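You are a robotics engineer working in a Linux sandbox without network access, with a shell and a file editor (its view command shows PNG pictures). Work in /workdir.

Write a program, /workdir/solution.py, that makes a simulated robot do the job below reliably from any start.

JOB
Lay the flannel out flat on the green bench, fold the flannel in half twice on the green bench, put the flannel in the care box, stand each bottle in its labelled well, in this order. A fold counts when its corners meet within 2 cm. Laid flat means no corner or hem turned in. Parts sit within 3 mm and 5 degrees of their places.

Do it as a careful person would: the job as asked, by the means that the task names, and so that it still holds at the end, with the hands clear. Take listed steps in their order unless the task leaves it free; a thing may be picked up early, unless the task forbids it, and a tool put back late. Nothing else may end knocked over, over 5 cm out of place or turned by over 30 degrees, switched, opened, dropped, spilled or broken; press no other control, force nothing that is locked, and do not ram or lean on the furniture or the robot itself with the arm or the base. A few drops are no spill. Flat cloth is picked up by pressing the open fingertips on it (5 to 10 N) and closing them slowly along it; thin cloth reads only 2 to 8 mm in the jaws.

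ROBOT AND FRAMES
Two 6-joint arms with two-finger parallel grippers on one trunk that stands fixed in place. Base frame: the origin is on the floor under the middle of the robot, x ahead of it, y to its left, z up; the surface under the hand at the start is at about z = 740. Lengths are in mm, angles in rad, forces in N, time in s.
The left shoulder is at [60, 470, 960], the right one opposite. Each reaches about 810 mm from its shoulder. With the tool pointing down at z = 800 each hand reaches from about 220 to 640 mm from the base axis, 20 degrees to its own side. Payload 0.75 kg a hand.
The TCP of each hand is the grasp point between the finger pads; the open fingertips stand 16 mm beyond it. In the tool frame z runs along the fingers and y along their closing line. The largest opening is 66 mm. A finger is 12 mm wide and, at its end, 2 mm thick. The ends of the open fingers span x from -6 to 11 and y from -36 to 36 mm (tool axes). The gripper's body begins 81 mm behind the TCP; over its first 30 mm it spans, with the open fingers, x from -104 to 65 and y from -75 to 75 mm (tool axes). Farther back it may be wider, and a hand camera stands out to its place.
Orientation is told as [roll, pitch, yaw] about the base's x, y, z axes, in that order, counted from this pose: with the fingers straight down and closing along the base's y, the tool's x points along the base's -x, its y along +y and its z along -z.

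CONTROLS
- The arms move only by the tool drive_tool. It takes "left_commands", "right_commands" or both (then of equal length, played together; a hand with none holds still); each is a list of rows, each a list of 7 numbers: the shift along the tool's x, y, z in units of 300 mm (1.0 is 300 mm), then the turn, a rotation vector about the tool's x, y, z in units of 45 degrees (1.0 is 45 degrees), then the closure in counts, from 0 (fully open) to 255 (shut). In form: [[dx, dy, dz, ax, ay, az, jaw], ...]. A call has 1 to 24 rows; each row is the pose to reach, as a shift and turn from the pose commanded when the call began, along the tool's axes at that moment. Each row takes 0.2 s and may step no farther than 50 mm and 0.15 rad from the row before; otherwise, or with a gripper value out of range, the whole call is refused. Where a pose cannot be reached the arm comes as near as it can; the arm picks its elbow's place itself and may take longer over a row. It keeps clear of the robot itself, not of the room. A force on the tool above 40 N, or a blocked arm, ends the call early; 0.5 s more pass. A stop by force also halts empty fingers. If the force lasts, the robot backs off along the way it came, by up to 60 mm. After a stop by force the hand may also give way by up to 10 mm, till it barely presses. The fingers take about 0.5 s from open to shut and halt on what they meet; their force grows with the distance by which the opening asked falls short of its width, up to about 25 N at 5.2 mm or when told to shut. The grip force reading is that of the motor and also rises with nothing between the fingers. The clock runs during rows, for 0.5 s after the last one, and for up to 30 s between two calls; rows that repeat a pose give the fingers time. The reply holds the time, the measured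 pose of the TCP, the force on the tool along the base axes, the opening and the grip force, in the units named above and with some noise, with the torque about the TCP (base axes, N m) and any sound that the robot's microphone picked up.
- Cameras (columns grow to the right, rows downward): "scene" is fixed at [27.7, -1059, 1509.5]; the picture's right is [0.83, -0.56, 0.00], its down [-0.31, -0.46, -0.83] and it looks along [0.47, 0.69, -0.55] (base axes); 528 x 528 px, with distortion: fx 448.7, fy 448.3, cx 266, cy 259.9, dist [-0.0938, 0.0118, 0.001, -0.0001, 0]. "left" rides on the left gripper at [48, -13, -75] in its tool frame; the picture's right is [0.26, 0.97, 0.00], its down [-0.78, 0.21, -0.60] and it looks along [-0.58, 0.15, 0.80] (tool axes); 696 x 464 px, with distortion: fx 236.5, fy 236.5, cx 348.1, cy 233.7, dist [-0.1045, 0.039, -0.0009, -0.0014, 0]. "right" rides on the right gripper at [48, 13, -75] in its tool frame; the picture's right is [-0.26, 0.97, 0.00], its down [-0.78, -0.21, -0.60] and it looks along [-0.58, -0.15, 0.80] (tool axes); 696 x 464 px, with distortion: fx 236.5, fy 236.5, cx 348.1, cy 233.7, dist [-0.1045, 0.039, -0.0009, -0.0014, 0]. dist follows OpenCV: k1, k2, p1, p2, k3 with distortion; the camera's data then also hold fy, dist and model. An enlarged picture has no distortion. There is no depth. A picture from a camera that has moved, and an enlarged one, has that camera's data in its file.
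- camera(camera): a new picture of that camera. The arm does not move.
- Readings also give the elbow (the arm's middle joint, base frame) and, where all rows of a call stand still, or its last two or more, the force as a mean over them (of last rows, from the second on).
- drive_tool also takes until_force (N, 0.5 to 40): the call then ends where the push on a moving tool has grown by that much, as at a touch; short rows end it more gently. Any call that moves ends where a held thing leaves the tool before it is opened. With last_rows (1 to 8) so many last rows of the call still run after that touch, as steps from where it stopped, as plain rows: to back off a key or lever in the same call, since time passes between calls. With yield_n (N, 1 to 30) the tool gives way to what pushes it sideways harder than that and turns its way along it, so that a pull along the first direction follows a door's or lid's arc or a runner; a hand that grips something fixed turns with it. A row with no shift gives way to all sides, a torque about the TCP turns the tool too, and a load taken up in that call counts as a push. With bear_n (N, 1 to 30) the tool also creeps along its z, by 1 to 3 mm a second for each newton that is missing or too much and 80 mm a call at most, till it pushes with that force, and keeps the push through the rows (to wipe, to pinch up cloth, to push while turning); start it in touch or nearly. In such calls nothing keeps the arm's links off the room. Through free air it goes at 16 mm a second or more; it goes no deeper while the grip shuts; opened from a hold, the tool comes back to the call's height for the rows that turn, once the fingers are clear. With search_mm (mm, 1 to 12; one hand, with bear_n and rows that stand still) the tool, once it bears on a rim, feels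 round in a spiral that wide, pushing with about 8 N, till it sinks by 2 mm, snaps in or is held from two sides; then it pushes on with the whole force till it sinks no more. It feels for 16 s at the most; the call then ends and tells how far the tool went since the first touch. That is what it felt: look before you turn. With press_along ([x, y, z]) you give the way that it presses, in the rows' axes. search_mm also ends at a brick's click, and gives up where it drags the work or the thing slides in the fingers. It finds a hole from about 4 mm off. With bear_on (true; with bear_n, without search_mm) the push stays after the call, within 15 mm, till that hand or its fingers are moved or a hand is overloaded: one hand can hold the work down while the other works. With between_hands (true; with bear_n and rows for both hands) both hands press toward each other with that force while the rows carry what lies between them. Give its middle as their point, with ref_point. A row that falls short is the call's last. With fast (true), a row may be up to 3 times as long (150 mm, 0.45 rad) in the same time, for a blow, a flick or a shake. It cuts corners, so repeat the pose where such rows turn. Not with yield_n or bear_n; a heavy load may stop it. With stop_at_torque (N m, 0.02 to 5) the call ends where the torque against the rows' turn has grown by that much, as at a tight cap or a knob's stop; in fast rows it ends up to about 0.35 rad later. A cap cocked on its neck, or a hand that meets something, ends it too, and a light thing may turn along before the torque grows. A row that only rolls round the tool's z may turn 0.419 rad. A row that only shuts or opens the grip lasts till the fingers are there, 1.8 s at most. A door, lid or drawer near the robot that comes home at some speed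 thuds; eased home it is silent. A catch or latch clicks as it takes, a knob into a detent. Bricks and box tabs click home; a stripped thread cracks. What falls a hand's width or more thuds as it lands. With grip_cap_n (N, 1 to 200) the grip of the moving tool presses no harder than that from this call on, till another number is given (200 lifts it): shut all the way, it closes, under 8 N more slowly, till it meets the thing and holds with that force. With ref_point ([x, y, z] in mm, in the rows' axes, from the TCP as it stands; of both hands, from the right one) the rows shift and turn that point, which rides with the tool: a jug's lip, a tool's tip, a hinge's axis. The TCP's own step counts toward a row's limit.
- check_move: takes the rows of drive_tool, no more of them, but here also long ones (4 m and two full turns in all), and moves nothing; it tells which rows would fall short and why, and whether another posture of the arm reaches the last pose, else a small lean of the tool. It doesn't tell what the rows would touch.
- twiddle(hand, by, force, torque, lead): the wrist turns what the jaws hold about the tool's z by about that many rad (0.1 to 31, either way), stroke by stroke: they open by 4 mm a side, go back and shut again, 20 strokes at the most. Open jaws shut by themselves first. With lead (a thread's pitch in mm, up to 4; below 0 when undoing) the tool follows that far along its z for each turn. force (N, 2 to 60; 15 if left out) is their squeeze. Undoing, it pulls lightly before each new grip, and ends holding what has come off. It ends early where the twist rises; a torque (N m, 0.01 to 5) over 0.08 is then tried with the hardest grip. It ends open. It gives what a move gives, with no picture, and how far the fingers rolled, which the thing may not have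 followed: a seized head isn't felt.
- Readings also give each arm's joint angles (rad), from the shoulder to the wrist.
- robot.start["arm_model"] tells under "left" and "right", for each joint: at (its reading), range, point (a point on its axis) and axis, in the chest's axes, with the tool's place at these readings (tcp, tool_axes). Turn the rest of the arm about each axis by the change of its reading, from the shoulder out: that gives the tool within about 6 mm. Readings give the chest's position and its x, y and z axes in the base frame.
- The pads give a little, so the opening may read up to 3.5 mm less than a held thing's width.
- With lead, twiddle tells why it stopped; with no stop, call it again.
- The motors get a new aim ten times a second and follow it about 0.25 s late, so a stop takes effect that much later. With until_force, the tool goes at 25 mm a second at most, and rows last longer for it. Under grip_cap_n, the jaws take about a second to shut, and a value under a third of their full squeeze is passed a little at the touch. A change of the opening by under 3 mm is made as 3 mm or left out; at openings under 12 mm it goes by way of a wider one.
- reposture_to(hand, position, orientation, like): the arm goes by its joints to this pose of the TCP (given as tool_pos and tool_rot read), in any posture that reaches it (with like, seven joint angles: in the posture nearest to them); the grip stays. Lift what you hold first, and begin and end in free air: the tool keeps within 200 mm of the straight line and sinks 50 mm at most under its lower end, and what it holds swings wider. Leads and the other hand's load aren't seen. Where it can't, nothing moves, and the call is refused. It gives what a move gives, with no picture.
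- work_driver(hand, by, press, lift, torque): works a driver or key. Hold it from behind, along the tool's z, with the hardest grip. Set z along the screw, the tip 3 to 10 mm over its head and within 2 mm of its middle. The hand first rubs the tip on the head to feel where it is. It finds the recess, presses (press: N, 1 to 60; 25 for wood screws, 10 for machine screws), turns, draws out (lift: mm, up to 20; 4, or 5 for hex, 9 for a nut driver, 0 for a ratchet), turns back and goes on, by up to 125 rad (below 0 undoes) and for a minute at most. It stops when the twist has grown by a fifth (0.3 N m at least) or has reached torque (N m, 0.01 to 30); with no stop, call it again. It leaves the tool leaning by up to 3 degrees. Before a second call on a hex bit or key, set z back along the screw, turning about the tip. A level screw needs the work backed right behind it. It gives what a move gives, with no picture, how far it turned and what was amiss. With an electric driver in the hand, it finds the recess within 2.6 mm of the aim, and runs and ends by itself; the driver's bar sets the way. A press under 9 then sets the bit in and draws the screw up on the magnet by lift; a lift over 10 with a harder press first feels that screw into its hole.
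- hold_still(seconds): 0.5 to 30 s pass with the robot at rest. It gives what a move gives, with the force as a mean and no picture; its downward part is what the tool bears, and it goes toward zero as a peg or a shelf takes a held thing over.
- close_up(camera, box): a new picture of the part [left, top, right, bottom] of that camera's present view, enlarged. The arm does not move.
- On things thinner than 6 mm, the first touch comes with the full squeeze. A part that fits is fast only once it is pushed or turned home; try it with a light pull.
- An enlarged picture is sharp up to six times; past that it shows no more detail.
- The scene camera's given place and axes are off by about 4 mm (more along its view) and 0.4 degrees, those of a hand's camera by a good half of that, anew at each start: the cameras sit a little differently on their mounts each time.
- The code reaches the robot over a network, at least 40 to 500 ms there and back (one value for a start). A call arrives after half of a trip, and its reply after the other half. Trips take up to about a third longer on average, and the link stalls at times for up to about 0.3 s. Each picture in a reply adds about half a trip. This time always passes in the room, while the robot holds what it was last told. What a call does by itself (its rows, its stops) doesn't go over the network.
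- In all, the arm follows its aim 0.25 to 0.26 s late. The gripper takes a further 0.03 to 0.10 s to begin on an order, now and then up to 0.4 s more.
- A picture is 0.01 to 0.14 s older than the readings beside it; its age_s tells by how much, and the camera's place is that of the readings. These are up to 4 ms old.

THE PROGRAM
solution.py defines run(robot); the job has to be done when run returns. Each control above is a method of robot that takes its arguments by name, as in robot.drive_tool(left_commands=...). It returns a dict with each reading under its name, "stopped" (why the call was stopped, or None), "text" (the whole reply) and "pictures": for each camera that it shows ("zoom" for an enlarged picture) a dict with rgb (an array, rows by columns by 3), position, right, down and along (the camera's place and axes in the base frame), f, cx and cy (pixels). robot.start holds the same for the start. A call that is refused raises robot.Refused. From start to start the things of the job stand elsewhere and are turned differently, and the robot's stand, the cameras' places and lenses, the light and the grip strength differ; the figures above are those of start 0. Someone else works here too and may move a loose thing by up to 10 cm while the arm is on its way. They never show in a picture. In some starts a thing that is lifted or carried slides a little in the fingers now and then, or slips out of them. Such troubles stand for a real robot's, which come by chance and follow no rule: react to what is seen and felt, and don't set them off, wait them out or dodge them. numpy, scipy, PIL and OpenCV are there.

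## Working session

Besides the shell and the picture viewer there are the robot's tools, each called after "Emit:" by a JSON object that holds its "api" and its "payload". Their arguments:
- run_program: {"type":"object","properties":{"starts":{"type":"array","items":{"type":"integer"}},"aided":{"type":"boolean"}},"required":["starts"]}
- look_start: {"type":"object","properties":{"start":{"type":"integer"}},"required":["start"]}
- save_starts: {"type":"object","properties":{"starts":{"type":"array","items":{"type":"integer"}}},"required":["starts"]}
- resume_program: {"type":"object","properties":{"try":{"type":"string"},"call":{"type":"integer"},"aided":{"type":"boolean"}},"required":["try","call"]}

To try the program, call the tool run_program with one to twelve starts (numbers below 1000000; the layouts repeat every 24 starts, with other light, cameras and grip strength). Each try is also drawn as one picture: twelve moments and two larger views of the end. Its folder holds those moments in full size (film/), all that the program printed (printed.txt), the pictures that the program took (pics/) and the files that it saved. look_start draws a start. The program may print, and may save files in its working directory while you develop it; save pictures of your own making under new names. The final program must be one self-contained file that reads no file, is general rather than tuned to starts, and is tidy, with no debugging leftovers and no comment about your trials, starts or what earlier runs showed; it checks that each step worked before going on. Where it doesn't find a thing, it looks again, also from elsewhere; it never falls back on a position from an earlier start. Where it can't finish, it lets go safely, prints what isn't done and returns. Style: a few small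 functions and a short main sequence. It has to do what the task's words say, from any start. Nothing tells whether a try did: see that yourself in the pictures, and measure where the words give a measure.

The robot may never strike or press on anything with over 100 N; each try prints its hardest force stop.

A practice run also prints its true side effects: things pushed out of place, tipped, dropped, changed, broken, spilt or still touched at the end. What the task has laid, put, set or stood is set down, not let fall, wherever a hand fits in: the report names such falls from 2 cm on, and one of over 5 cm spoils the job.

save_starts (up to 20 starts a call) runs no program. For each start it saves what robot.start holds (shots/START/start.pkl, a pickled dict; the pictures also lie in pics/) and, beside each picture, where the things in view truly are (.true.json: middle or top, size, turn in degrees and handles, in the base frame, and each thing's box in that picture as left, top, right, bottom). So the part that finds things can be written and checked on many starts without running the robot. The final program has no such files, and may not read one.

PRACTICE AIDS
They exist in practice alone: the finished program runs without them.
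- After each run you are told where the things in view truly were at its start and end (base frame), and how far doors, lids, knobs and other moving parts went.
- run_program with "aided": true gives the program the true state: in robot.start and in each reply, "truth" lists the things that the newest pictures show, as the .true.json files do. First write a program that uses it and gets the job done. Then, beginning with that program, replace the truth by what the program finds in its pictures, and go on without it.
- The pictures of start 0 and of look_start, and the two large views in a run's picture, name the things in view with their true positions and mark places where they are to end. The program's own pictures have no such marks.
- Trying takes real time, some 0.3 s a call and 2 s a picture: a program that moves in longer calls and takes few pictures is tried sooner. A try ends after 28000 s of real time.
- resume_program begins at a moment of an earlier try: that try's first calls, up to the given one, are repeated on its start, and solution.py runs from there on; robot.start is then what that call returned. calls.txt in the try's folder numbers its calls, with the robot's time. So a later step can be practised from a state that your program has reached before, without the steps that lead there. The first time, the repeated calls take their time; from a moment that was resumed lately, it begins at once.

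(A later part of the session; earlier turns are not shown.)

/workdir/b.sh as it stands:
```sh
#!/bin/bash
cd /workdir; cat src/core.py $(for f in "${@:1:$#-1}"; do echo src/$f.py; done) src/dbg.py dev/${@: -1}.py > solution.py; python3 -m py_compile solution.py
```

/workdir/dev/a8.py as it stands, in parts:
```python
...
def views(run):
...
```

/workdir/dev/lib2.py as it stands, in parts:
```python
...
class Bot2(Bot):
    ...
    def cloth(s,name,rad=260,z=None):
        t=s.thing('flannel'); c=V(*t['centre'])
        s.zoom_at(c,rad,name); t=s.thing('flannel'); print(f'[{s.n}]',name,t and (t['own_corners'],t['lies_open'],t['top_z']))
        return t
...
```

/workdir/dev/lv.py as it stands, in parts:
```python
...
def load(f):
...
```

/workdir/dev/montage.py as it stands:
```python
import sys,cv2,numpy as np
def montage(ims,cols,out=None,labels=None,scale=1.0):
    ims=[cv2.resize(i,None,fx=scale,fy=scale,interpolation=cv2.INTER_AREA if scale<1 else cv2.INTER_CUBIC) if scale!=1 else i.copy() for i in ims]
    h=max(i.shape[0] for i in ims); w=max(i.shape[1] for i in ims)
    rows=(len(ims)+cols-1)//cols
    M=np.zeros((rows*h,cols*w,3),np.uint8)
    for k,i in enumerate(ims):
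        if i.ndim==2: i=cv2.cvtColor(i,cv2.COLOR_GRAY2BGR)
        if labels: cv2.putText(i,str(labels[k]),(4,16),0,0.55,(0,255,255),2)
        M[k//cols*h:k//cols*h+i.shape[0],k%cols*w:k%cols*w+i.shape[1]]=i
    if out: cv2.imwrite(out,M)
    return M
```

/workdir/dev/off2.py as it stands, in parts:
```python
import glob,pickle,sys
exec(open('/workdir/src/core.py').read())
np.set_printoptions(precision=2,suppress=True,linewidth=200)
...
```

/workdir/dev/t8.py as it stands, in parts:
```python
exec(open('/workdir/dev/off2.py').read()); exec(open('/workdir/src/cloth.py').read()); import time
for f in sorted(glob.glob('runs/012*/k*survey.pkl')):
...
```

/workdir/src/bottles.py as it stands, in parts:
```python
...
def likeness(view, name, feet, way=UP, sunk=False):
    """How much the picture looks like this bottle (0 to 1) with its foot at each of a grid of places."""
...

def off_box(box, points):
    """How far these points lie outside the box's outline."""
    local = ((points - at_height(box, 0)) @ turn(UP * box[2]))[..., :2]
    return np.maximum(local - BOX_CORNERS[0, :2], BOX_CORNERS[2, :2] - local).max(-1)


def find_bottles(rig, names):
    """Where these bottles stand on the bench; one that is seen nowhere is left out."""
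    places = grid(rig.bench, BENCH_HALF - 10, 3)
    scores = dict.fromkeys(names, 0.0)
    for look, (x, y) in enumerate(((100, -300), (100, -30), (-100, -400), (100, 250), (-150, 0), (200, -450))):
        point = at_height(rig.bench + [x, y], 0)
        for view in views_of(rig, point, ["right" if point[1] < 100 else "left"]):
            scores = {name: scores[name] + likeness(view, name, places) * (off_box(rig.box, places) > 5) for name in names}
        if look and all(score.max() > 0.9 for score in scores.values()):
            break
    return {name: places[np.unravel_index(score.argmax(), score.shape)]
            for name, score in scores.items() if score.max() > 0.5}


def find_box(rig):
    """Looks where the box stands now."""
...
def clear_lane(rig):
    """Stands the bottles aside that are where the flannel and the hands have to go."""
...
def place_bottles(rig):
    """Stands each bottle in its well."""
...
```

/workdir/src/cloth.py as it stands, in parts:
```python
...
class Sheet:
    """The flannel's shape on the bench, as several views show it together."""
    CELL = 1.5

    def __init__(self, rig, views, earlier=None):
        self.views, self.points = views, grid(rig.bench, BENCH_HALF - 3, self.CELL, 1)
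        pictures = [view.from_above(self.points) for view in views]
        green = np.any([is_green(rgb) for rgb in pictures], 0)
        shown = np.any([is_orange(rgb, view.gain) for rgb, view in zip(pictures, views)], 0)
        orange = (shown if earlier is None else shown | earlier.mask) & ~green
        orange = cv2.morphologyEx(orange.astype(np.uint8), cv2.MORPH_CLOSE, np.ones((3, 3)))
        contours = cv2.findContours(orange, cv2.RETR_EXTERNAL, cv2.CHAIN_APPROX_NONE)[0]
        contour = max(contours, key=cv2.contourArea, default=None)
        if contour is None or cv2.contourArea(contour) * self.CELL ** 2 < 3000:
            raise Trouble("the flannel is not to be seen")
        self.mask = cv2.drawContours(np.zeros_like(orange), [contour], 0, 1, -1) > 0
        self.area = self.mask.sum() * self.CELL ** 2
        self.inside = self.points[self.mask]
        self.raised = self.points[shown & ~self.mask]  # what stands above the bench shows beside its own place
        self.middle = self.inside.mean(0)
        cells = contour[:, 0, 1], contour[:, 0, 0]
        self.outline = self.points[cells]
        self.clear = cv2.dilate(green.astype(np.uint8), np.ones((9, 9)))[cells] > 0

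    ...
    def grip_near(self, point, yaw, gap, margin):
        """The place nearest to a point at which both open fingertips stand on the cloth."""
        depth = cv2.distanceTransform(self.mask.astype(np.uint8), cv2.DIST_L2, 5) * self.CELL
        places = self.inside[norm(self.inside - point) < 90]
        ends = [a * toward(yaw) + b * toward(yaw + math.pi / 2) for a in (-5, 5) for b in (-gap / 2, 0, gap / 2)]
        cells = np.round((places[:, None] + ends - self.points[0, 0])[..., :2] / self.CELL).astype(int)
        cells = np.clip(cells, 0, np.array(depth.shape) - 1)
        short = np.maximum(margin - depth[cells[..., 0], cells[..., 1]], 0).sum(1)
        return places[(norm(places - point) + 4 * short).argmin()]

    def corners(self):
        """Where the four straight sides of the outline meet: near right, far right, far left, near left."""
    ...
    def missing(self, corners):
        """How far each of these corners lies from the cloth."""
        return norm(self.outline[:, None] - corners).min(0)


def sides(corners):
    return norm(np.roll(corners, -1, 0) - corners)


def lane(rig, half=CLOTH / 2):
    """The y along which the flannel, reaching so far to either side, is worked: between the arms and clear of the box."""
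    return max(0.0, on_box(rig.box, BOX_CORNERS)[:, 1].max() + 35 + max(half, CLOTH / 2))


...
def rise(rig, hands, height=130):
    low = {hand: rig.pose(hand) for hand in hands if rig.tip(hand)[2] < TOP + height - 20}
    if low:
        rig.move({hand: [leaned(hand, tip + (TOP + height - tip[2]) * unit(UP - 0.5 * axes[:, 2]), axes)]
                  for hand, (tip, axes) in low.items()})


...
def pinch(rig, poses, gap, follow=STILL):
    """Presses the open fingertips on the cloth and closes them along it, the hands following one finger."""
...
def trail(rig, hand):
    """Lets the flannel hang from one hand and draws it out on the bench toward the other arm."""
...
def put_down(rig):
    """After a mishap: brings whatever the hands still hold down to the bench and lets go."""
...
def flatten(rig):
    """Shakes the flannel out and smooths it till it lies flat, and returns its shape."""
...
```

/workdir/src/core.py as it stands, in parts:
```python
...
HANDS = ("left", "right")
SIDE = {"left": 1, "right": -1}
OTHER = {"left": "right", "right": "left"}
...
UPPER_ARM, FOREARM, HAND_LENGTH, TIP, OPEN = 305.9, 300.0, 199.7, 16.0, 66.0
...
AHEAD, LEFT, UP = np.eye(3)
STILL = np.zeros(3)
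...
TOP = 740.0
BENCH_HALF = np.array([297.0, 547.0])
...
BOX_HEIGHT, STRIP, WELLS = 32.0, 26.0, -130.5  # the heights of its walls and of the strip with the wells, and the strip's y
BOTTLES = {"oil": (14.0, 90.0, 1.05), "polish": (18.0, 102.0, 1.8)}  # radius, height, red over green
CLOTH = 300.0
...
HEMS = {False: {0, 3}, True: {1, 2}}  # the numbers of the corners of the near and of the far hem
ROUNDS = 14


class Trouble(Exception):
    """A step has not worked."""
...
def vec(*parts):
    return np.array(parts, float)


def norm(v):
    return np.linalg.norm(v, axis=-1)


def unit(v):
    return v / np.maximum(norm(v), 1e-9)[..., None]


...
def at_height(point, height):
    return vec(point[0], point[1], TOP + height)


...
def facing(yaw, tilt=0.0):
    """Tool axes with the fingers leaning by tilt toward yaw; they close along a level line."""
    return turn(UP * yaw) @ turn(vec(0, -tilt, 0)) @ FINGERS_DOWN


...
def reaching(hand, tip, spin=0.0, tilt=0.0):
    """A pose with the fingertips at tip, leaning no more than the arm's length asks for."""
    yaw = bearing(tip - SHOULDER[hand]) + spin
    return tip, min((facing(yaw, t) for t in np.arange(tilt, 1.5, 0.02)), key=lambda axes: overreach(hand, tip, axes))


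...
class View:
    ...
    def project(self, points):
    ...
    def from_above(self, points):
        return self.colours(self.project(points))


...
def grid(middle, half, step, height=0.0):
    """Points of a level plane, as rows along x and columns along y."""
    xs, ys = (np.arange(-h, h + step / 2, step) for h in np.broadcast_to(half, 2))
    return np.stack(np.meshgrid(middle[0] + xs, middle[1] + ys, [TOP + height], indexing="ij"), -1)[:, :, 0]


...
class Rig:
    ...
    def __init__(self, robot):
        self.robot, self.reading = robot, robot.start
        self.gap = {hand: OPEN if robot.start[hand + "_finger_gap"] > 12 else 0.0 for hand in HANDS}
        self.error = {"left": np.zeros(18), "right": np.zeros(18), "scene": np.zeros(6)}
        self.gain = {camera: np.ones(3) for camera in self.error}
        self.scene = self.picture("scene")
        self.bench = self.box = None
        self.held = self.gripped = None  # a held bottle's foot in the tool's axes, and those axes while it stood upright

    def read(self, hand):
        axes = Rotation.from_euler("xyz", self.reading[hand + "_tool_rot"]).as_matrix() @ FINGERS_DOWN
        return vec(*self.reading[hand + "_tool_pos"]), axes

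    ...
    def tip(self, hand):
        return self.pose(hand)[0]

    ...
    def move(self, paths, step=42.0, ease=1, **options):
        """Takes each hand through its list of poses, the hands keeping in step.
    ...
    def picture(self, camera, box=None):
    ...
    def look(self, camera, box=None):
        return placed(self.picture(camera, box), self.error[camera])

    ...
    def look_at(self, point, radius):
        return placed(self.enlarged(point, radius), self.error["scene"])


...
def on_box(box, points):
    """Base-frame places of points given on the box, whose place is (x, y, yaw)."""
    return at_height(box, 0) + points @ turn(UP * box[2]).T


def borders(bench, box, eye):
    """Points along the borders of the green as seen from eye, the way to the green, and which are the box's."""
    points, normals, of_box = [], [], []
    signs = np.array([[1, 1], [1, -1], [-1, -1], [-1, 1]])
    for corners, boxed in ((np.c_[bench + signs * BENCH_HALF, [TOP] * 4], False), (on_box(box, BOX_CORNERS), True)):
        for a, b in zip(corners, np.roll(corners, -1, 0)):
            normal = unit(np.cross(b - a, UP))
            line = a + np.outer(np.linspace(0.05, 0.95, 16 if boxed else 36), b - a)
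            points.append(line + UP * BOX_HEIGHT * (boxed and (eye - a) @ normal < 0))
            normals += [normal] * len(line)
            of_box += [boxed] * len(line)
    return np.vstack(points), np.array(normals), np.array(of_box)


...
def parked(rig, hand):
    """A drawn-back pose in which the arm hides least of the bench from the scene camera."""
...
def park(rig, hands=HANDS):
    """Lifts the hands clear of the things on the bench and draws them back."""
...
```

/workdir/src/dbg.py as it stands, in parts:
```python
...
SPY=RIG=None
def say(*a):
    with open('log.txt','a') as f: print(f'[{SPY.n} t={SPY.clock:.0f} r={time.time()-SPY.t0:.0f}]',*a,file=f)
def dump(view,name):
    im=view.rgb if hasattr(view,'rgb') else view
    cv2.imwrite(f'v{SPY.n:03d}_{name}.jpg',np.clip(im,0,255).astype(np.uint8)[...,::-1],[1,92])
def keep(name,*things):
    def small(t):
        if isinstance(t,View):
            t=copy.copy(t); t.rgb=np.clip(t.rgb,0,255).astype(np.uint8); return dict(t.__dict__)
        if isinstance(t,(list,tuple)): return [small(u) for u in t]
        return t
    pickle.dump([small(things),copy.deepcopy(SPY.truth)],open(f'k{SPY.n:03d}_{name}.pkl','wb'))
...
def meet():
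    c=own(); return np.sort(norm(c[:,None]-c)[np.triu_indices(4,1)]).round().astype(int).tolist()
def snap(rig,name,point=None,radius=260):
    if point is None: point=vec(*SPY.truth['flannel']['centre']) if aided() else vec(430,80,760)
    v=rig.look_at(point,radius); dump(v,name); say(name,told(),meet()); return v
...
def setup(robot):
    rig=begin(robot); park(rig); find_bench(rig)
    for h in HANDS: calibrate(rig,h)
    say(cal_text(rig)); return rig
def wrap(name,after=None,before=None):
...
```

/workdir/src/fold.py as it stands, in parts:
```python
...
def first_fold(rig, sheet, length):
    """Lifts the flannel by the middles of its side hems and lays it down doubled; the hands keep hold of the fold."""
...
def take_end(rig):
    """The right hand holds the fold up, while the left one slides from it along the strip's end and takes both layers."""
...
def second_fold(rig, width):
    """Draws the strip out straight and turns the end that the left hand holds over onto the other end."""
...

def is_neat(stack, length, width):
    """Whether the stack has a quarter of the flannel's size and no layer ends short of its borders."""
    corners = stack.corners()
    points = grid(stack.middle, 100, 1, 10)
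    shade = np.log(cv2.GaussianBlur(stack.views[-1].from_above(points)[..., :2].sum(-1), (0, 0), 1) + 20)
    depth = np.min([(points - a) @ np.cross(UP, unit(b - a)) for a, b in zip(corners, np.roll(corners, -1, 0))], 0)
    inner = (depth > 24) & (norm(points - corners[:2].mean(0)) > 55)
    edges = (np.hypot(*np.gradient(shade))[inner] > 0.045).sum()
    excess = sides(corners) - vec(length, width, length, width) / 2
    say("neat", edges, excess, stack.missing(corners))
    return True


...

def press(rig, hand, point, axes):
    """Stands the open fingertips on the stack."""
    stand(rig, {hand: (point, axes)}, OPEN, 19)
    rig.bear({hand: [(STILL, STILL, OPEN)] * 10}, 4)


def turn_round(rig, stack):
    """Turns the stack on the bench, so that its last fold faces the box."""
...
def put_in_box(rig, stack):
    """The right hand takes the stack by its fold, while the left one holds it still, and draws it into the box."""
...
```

View /workdir/dev/m0.png

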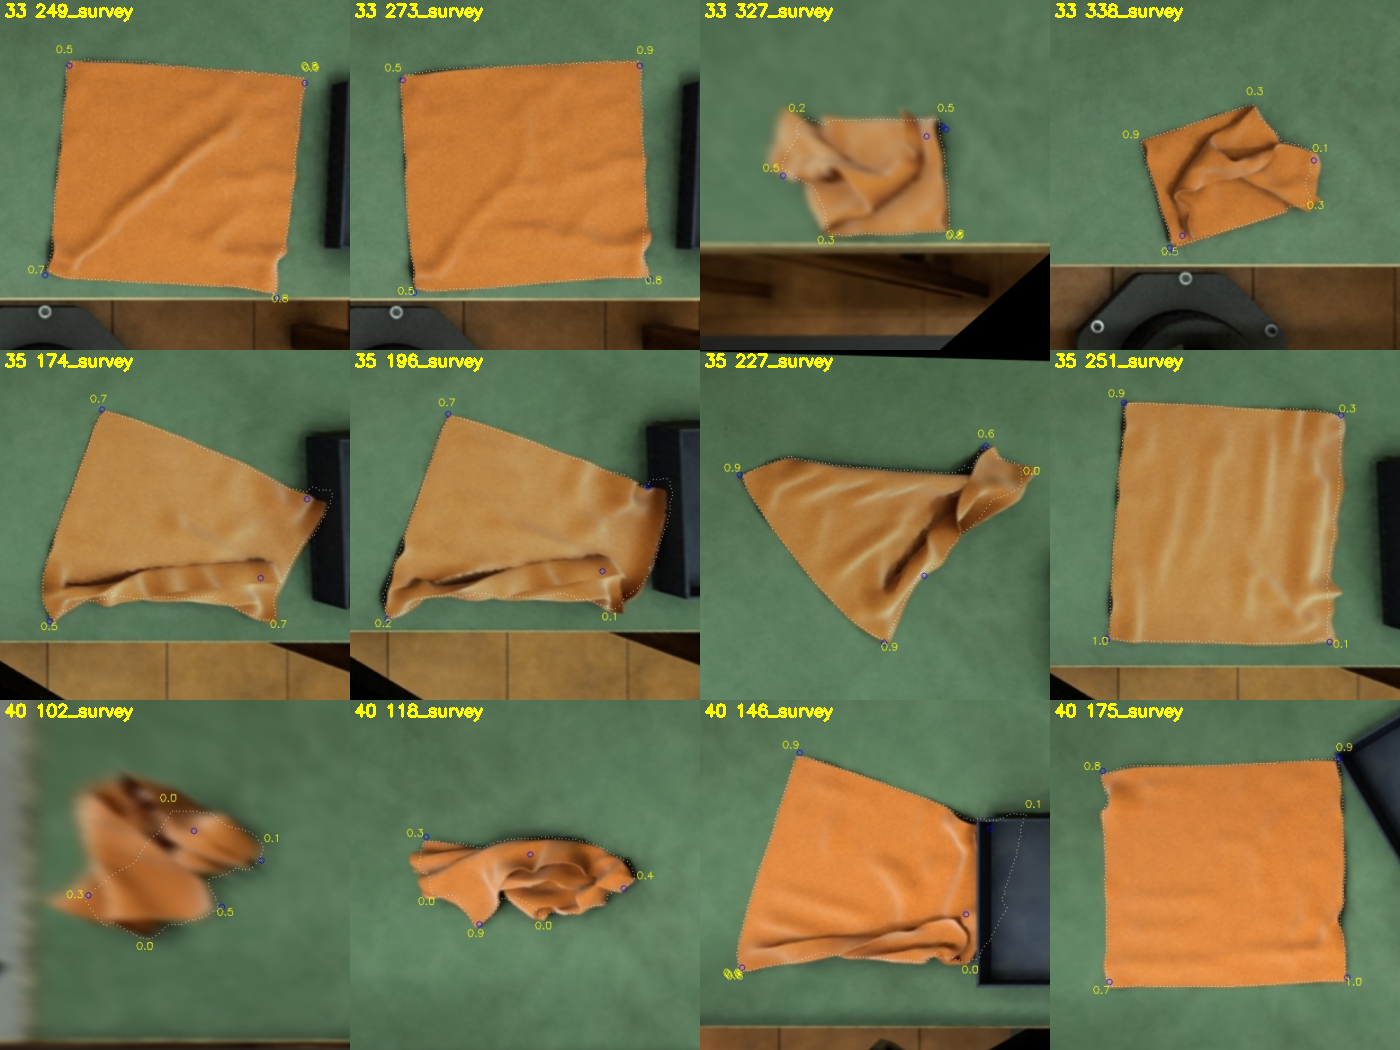

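```bash
cd /workdir && grep -h TROUBLE runs/0[4-8]*/log.txt | sed -E 's/^\[[^]]*\] //' | sort | uniq -c | sort -rn | head; python3 - <<'E'
s=open('src/bottles.py').read()
a=s.index('def off_box'); b=s.index('def find_bottles')
ob=s[a:b]; s=s[:a]+s[b:]
open('src/bottles.py','w').write(s)
s=open('src/core.py').read()
s=s.replace('def borders(bench',ob+'def borders(bench')
open('src/core.py','w').write(s)

s=open('src/cloth.py').read()
s=s.replace('''    """The flannel's shape on the bench, as several views show it together."""
    CELL = 1.5

    def __init__(self, rig, views, earlier=None):
        self.views, self.points = views, grid(rig.bench, BENCH_HALF - 3, self.CELL, 1)
''','''    """The flannel's shape on the bench, or in the box, as several views show it together."""
    CELL = 1.5

    def __init__(self, rig, views, earlier=None, height=1, boxed=False):
        self.views, self.points = views, grid(rig.bench, BENCH_HALF - 3, self.CELL, height)
        self.room = off_box(rig.box, self.points)
''')
s=s.replace('''(shown if earlier is None else shown | earlier.mask) & ~green
''','''(shown if earlier is None else shown | earlier.mask) & ~green & (self.room < 30 if boxed else self.room > 14)
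''')
s=s.replace('''        """The place nearest to a point at which both open fingertips stand on the cloth."""
''','''        """The place nearest to a point at which both open fingertips stand on the cloth, clear of the box."""
''')
s=s.replace('''        short = np.maximum(margin - depth[cells[..., 0], cells[..., 1]], 0).sum(1)
        return places[(norm(places - point) + 4 * short).argmin()]
''','''        short = np.maximum(margin - depth[cells[..., 0], cells[..., 1]], 0).sum(1)
        cramped = np.maximum(32 - self.room[cells[..., 0], cells[..., 1]], 0).max(1)
        return places[(norm(places - point) + 4 * short + 3 * cramped).argmin()]
''')
s=s.replace("+ 35 + max(half, CLOTH / 2))","+ 40 + max(half, CLOTH / 2))")
open('src/cloth.py','w').write(s)

s=open('src/fold.py').read()
a=s.index('def is_neat'); b=s.index('def press')
s=s[:a]+'''def from_overhead(rig, hand, point, boxed=False):
    """The folded flannel at about this place, as this hand's camera shows it between the open fingers."""
    rise(rig, HANDS)
    rig.gap[hand] = OPEN
    rig.move({hand: [(at_height(point - vec(40, SIDE[hand] * 43, 0), 300), facing(0))],
              OTHER[hand]: [parked(rig, OTHER[hand])]})
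    pixels = rig.look(hand).project(grid(point, 125, 250).reshape(-1, 3))
    view = rig.look(hand, [*pixels.min(0).clip(0), *np.minimum(pixels.max(0), rig.size[hand])])
    return Sheet(rig, [view], height=9 if boxed else 5, boxed=boxed)


def is_neat(stack, size):
    """Whether the stack has a quarter of the flannel's size and no layer ends short of its borders."""
    corners = stack.corners()
    points = grid(stack.middle, 100, 1, 10)
    shade = np.log(cv2.GaussianBlur(stack.views[-1].from_above(points)[..., :2].sum(-1), (0, 0), 1) + 20)
    depth = np.min([(points - a) @ np.cross(UP, unit(b - a)) for a, b in zip(corners, np.roll(corners, -1, 0))], 0)
    edges = (np.hypot(*np.gradient(shade))[depth > 24] > 0.045).sum()
    excess = sides(corners) - np.tile(size, 2) / 2
    say("neat", edges, excess, stack.missing(corners), meet()); keep("neat", stack.views, RIG.bench, RIG.box, size); dump(stack.views[-1], "neat")
    return excess.max() < 14 and stack.missing(corners).max() < 20


def fold(rig, sheet, size):
    """Folds the flat flannel in half twice and returns the shape of the stack."""
    first_fold(rig, sheet, size[0])
    take_end(rig)
    second_fold(rig, size[1])
    stack = from_overhead(rig, "left", rig.tip("left") + 85 * LEFT)
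    if not is_neat(stack, size):
        raise Trouble("the corners of the folded flannel do not meet")
    return stack


'''+s[b:]
s+='''

def take_out(rig):
    """Draws the flannel out of the box onto the bench, if it is in there."""
    try:
        stack = from_overhead(rig, "right", on_box(rig.box, STILL), boxed=True)
    except Trouble:
        return
    inner = stack.inside[off_box(rig.box, stack.inside) < -50]
    if len(inner) > 500 and pinch(rig, {"right": reaching("right", inner.mean(0))}, 44):
        rise(rig, ["right"], 260)
        trail(rig, "right")
    rise(rig, ["right"])


def put_away(rig):
    """Lays the flannel flat, folds it and puts it in the box; after a mishap, it begins again."""
    for attempt in range(ATTEMPTS):
        try:
            if attempt:
                find_box(rig)
                take_out(rig)
            sheet = flatten(rig)
            size = sides(sheet.corners()).reshape(2, 2).mean(0)
            stack = fold(rig, sheet, size)
            turn_round(rig, stack)
            find_box(rig)
            put_in_box(rig, from_overhead(rig, "left", stack.middle + 40 * AHEAD))
            if is_neat(from_overhead(rig, "right", on_box(rig.box, STILL), boxed=True), size):
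                return
        except Trouble:
            put_down(rig)
    raise Trouble("the flannel does not lie neatly folded in the box")
'''
open('src/fold.py','w').write(s)
s=open('src/core.py').read()
s=s.replace("ROUNDS = 14\n","ROUNDS, ATTEMPTS = 14, 4\n")
s=s.replace('''        self.scene = self.picture("scene")
''','''        self.size = {camera: picture["rgb"].shape[1::-1] for camera, picture in robot.start["pictures"].items()}
        self.scene = self.picture("scene")
''')
open('src/core.py','w').write(s)
E
cat dev/lv.py; python3 - <<'E'
import pickle,glob
r=pickle.load(open(glob.glob('/workdir/shots/*/start.pkl')[0],'rb')); print({k:v['rgb'].shape for k,v in r['pictures'].items()})
E
```

```text
     48 TROUBLE the flannel does not lie flat
     18 TROUBLE miss
     16 TROUBLE the oil bottle is no longer where it was
     14 TROUBLE the fingers do not get hold of the flannel
     11 TROUBLE the flannel is no longer where it was
     11 TROUBLE the fingers have missed a layer of the flannel
      8 TROUBLE the flannel is not to be seen
      7 TROUBLE the polish bottle is no longer where it was
      7 TROUBLE stopped in row 1 (right hand): the force on the tool passed its limit at 40 N (the readings are from after the stop); the commanded pose is now the measured one
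      5 TROUBLE the oil bottle does not go into its well
# load kept surveys
import sys,pickle,glob,types,numpy as np,cv2,os
sys.path.insert(0,'/workdir/dev')
src=''.join(open(f'/workdir/src/{p}.py').read() for p in ('core','cloth','bottles','fold'))
exec(src,globals())
from montage import montage
np.set_printoptions(precision=2,suppress=True,linewidth=200,legacy='1.25')
def load(f):
    (vs,bench),truth=pickle.load(open(f,'rb'))
    views=[]
    for d in vs:
        v=View.__new__(View); v.__dict__.update(d); v.rgb=v.rgb.astype(np.float32); v.rgb[...,0]=np.where(v.rgb[...,0]>GLARE*v.gain[0]-1,v.rgb.max(-1),v.rgb[...,0]); views.append(v)
    c=None
    try: c=eval([l for l in open(os.path.dirname(f)+'/log.txt') if 'CAL=' in l][0].split('CAL=')[1])
    except Exception: pass
    rig=types.SimpleNamespace(bench=bench,box=np.array(c['box']) if c else np.r_[bench+[-130,-264],0])
    return rig,views,truth
{'scene': (528, 528, 3), 'right': (464, 696, 3), 'left': (464, 696, 3)}
```

```bash
cd /workdir && grep -l 'passed its limit' runs/0[4-8]*/log.txt | tr '\n' ' '; echo; grep -l 'no longer' runs/0[6-8]*/log.txt | tr '\n' ' '; python3 - <<'E'
s=open('src/core.py').read()
s=s.replace('''        self.size = {camera: picture["rgb"].shape[1::-1] for camera, picture in robot.start["pictures"].items()}
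''','')
open('src/core.py','w').write(s)
s=open('src/fold.py').read()
s=s.replace('''    pixels = rig.look(hand).project(grid(point, 125, 250).reshape(-1, 3))
    view = rig.look(hand, [*pixels.min(0).clip(0), *np.minimum(pixels.max(0), rig.size[hand])])
    return Sheet(rig, [view], height=9 if boxed else 5, boxed=boxed)
''','''    whole = rig.look(hand)
    pixels = np.clip(whole.project(grid(point, 140, 280).reshape(-1, 3)), 0, whole.rgb.shape[1::-1])
    return Sheet(rig, [rig.look(hand, [*pixels.min(0), *pixels.max(0)])], height=9 if boxed else 5, boxed=boxed)
''')
open('src/fold.py','w').write(s)
E
cat > dev/w2.py <<'E'
_ff=first_fold
def _flat(r,rig): snap(rig,'FLAT')
wrap('flatten',_flat)
class Abort(Exception): pass
def _lim(*a,**k):
    if time.time()-SPY.t0>1250: raise Abort()
wrap('survey',None,_lim)
_pb=put_in_box
def put_in_box(rig,stack):
    global clamp,release
    c0,r0=clamp,release
    def c(rig,h,*a):
        snap(rig,'scooped',None,130); c0(rig,h,*a); snap(rig,'clamped',None,130)
    def r(rig,*a):
        snap(rig,'arrived',None,130); r0(rig,*a)
    clamp,release=c,r
    try: _pb(rig,stack)
    finally: clamp,release=c0,r0
def seated(rig):
    views = [*find_box(rig), rig.look_at(on_box(rig.box, vec(0, WELLS, 50)), 130)]
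    keep('seated',views,rig.bench,rig.box)
    places = on_box(rig.box, grid(vec(0, WELLS), (90, 6), 1.5, 4 - TOP))
    scores = {name: sum(likeness(view, name, places, sunk=True) for view in views) for name in BOTTLES}
    r={name: places[np.unravel_index(score.argmax(), score.shape)] for name, score in scores.items() if score.max() > 0.5}
    say('seated',list(r)); return r
def run(robot):
    rig=setup(robot)
    try:
        clear_lane(rig)
        put_away(rig); say('AWAY',meet())
        place_bottles(rig); say('BOTTLES')
    except (Trouble,Abort): pass
    park(rig); snap(rig,'end',on_box(rig.box,vec(0,-20,30)),190)
E
./b.sh cloth bottles fold w2
```

```text
runs/046_start10/log.txt runs/047_start19/log.txt runs/052_start10/log.txt runs/067_start25/log.txt runs/067_start28/log.txt runs/067_start37/log.txt runs/068_start25/log.txt runs/072_start25/log.txt runs/081_start25/log.txt runs/081_start40/log.txt runs/081_start41/log.txt 
runs/060_start10/log.txt runs/060_start15/log.txt runs/060_start23/log.txt runs/060_start3/log.txt runs/067_start33/log.txt 
```

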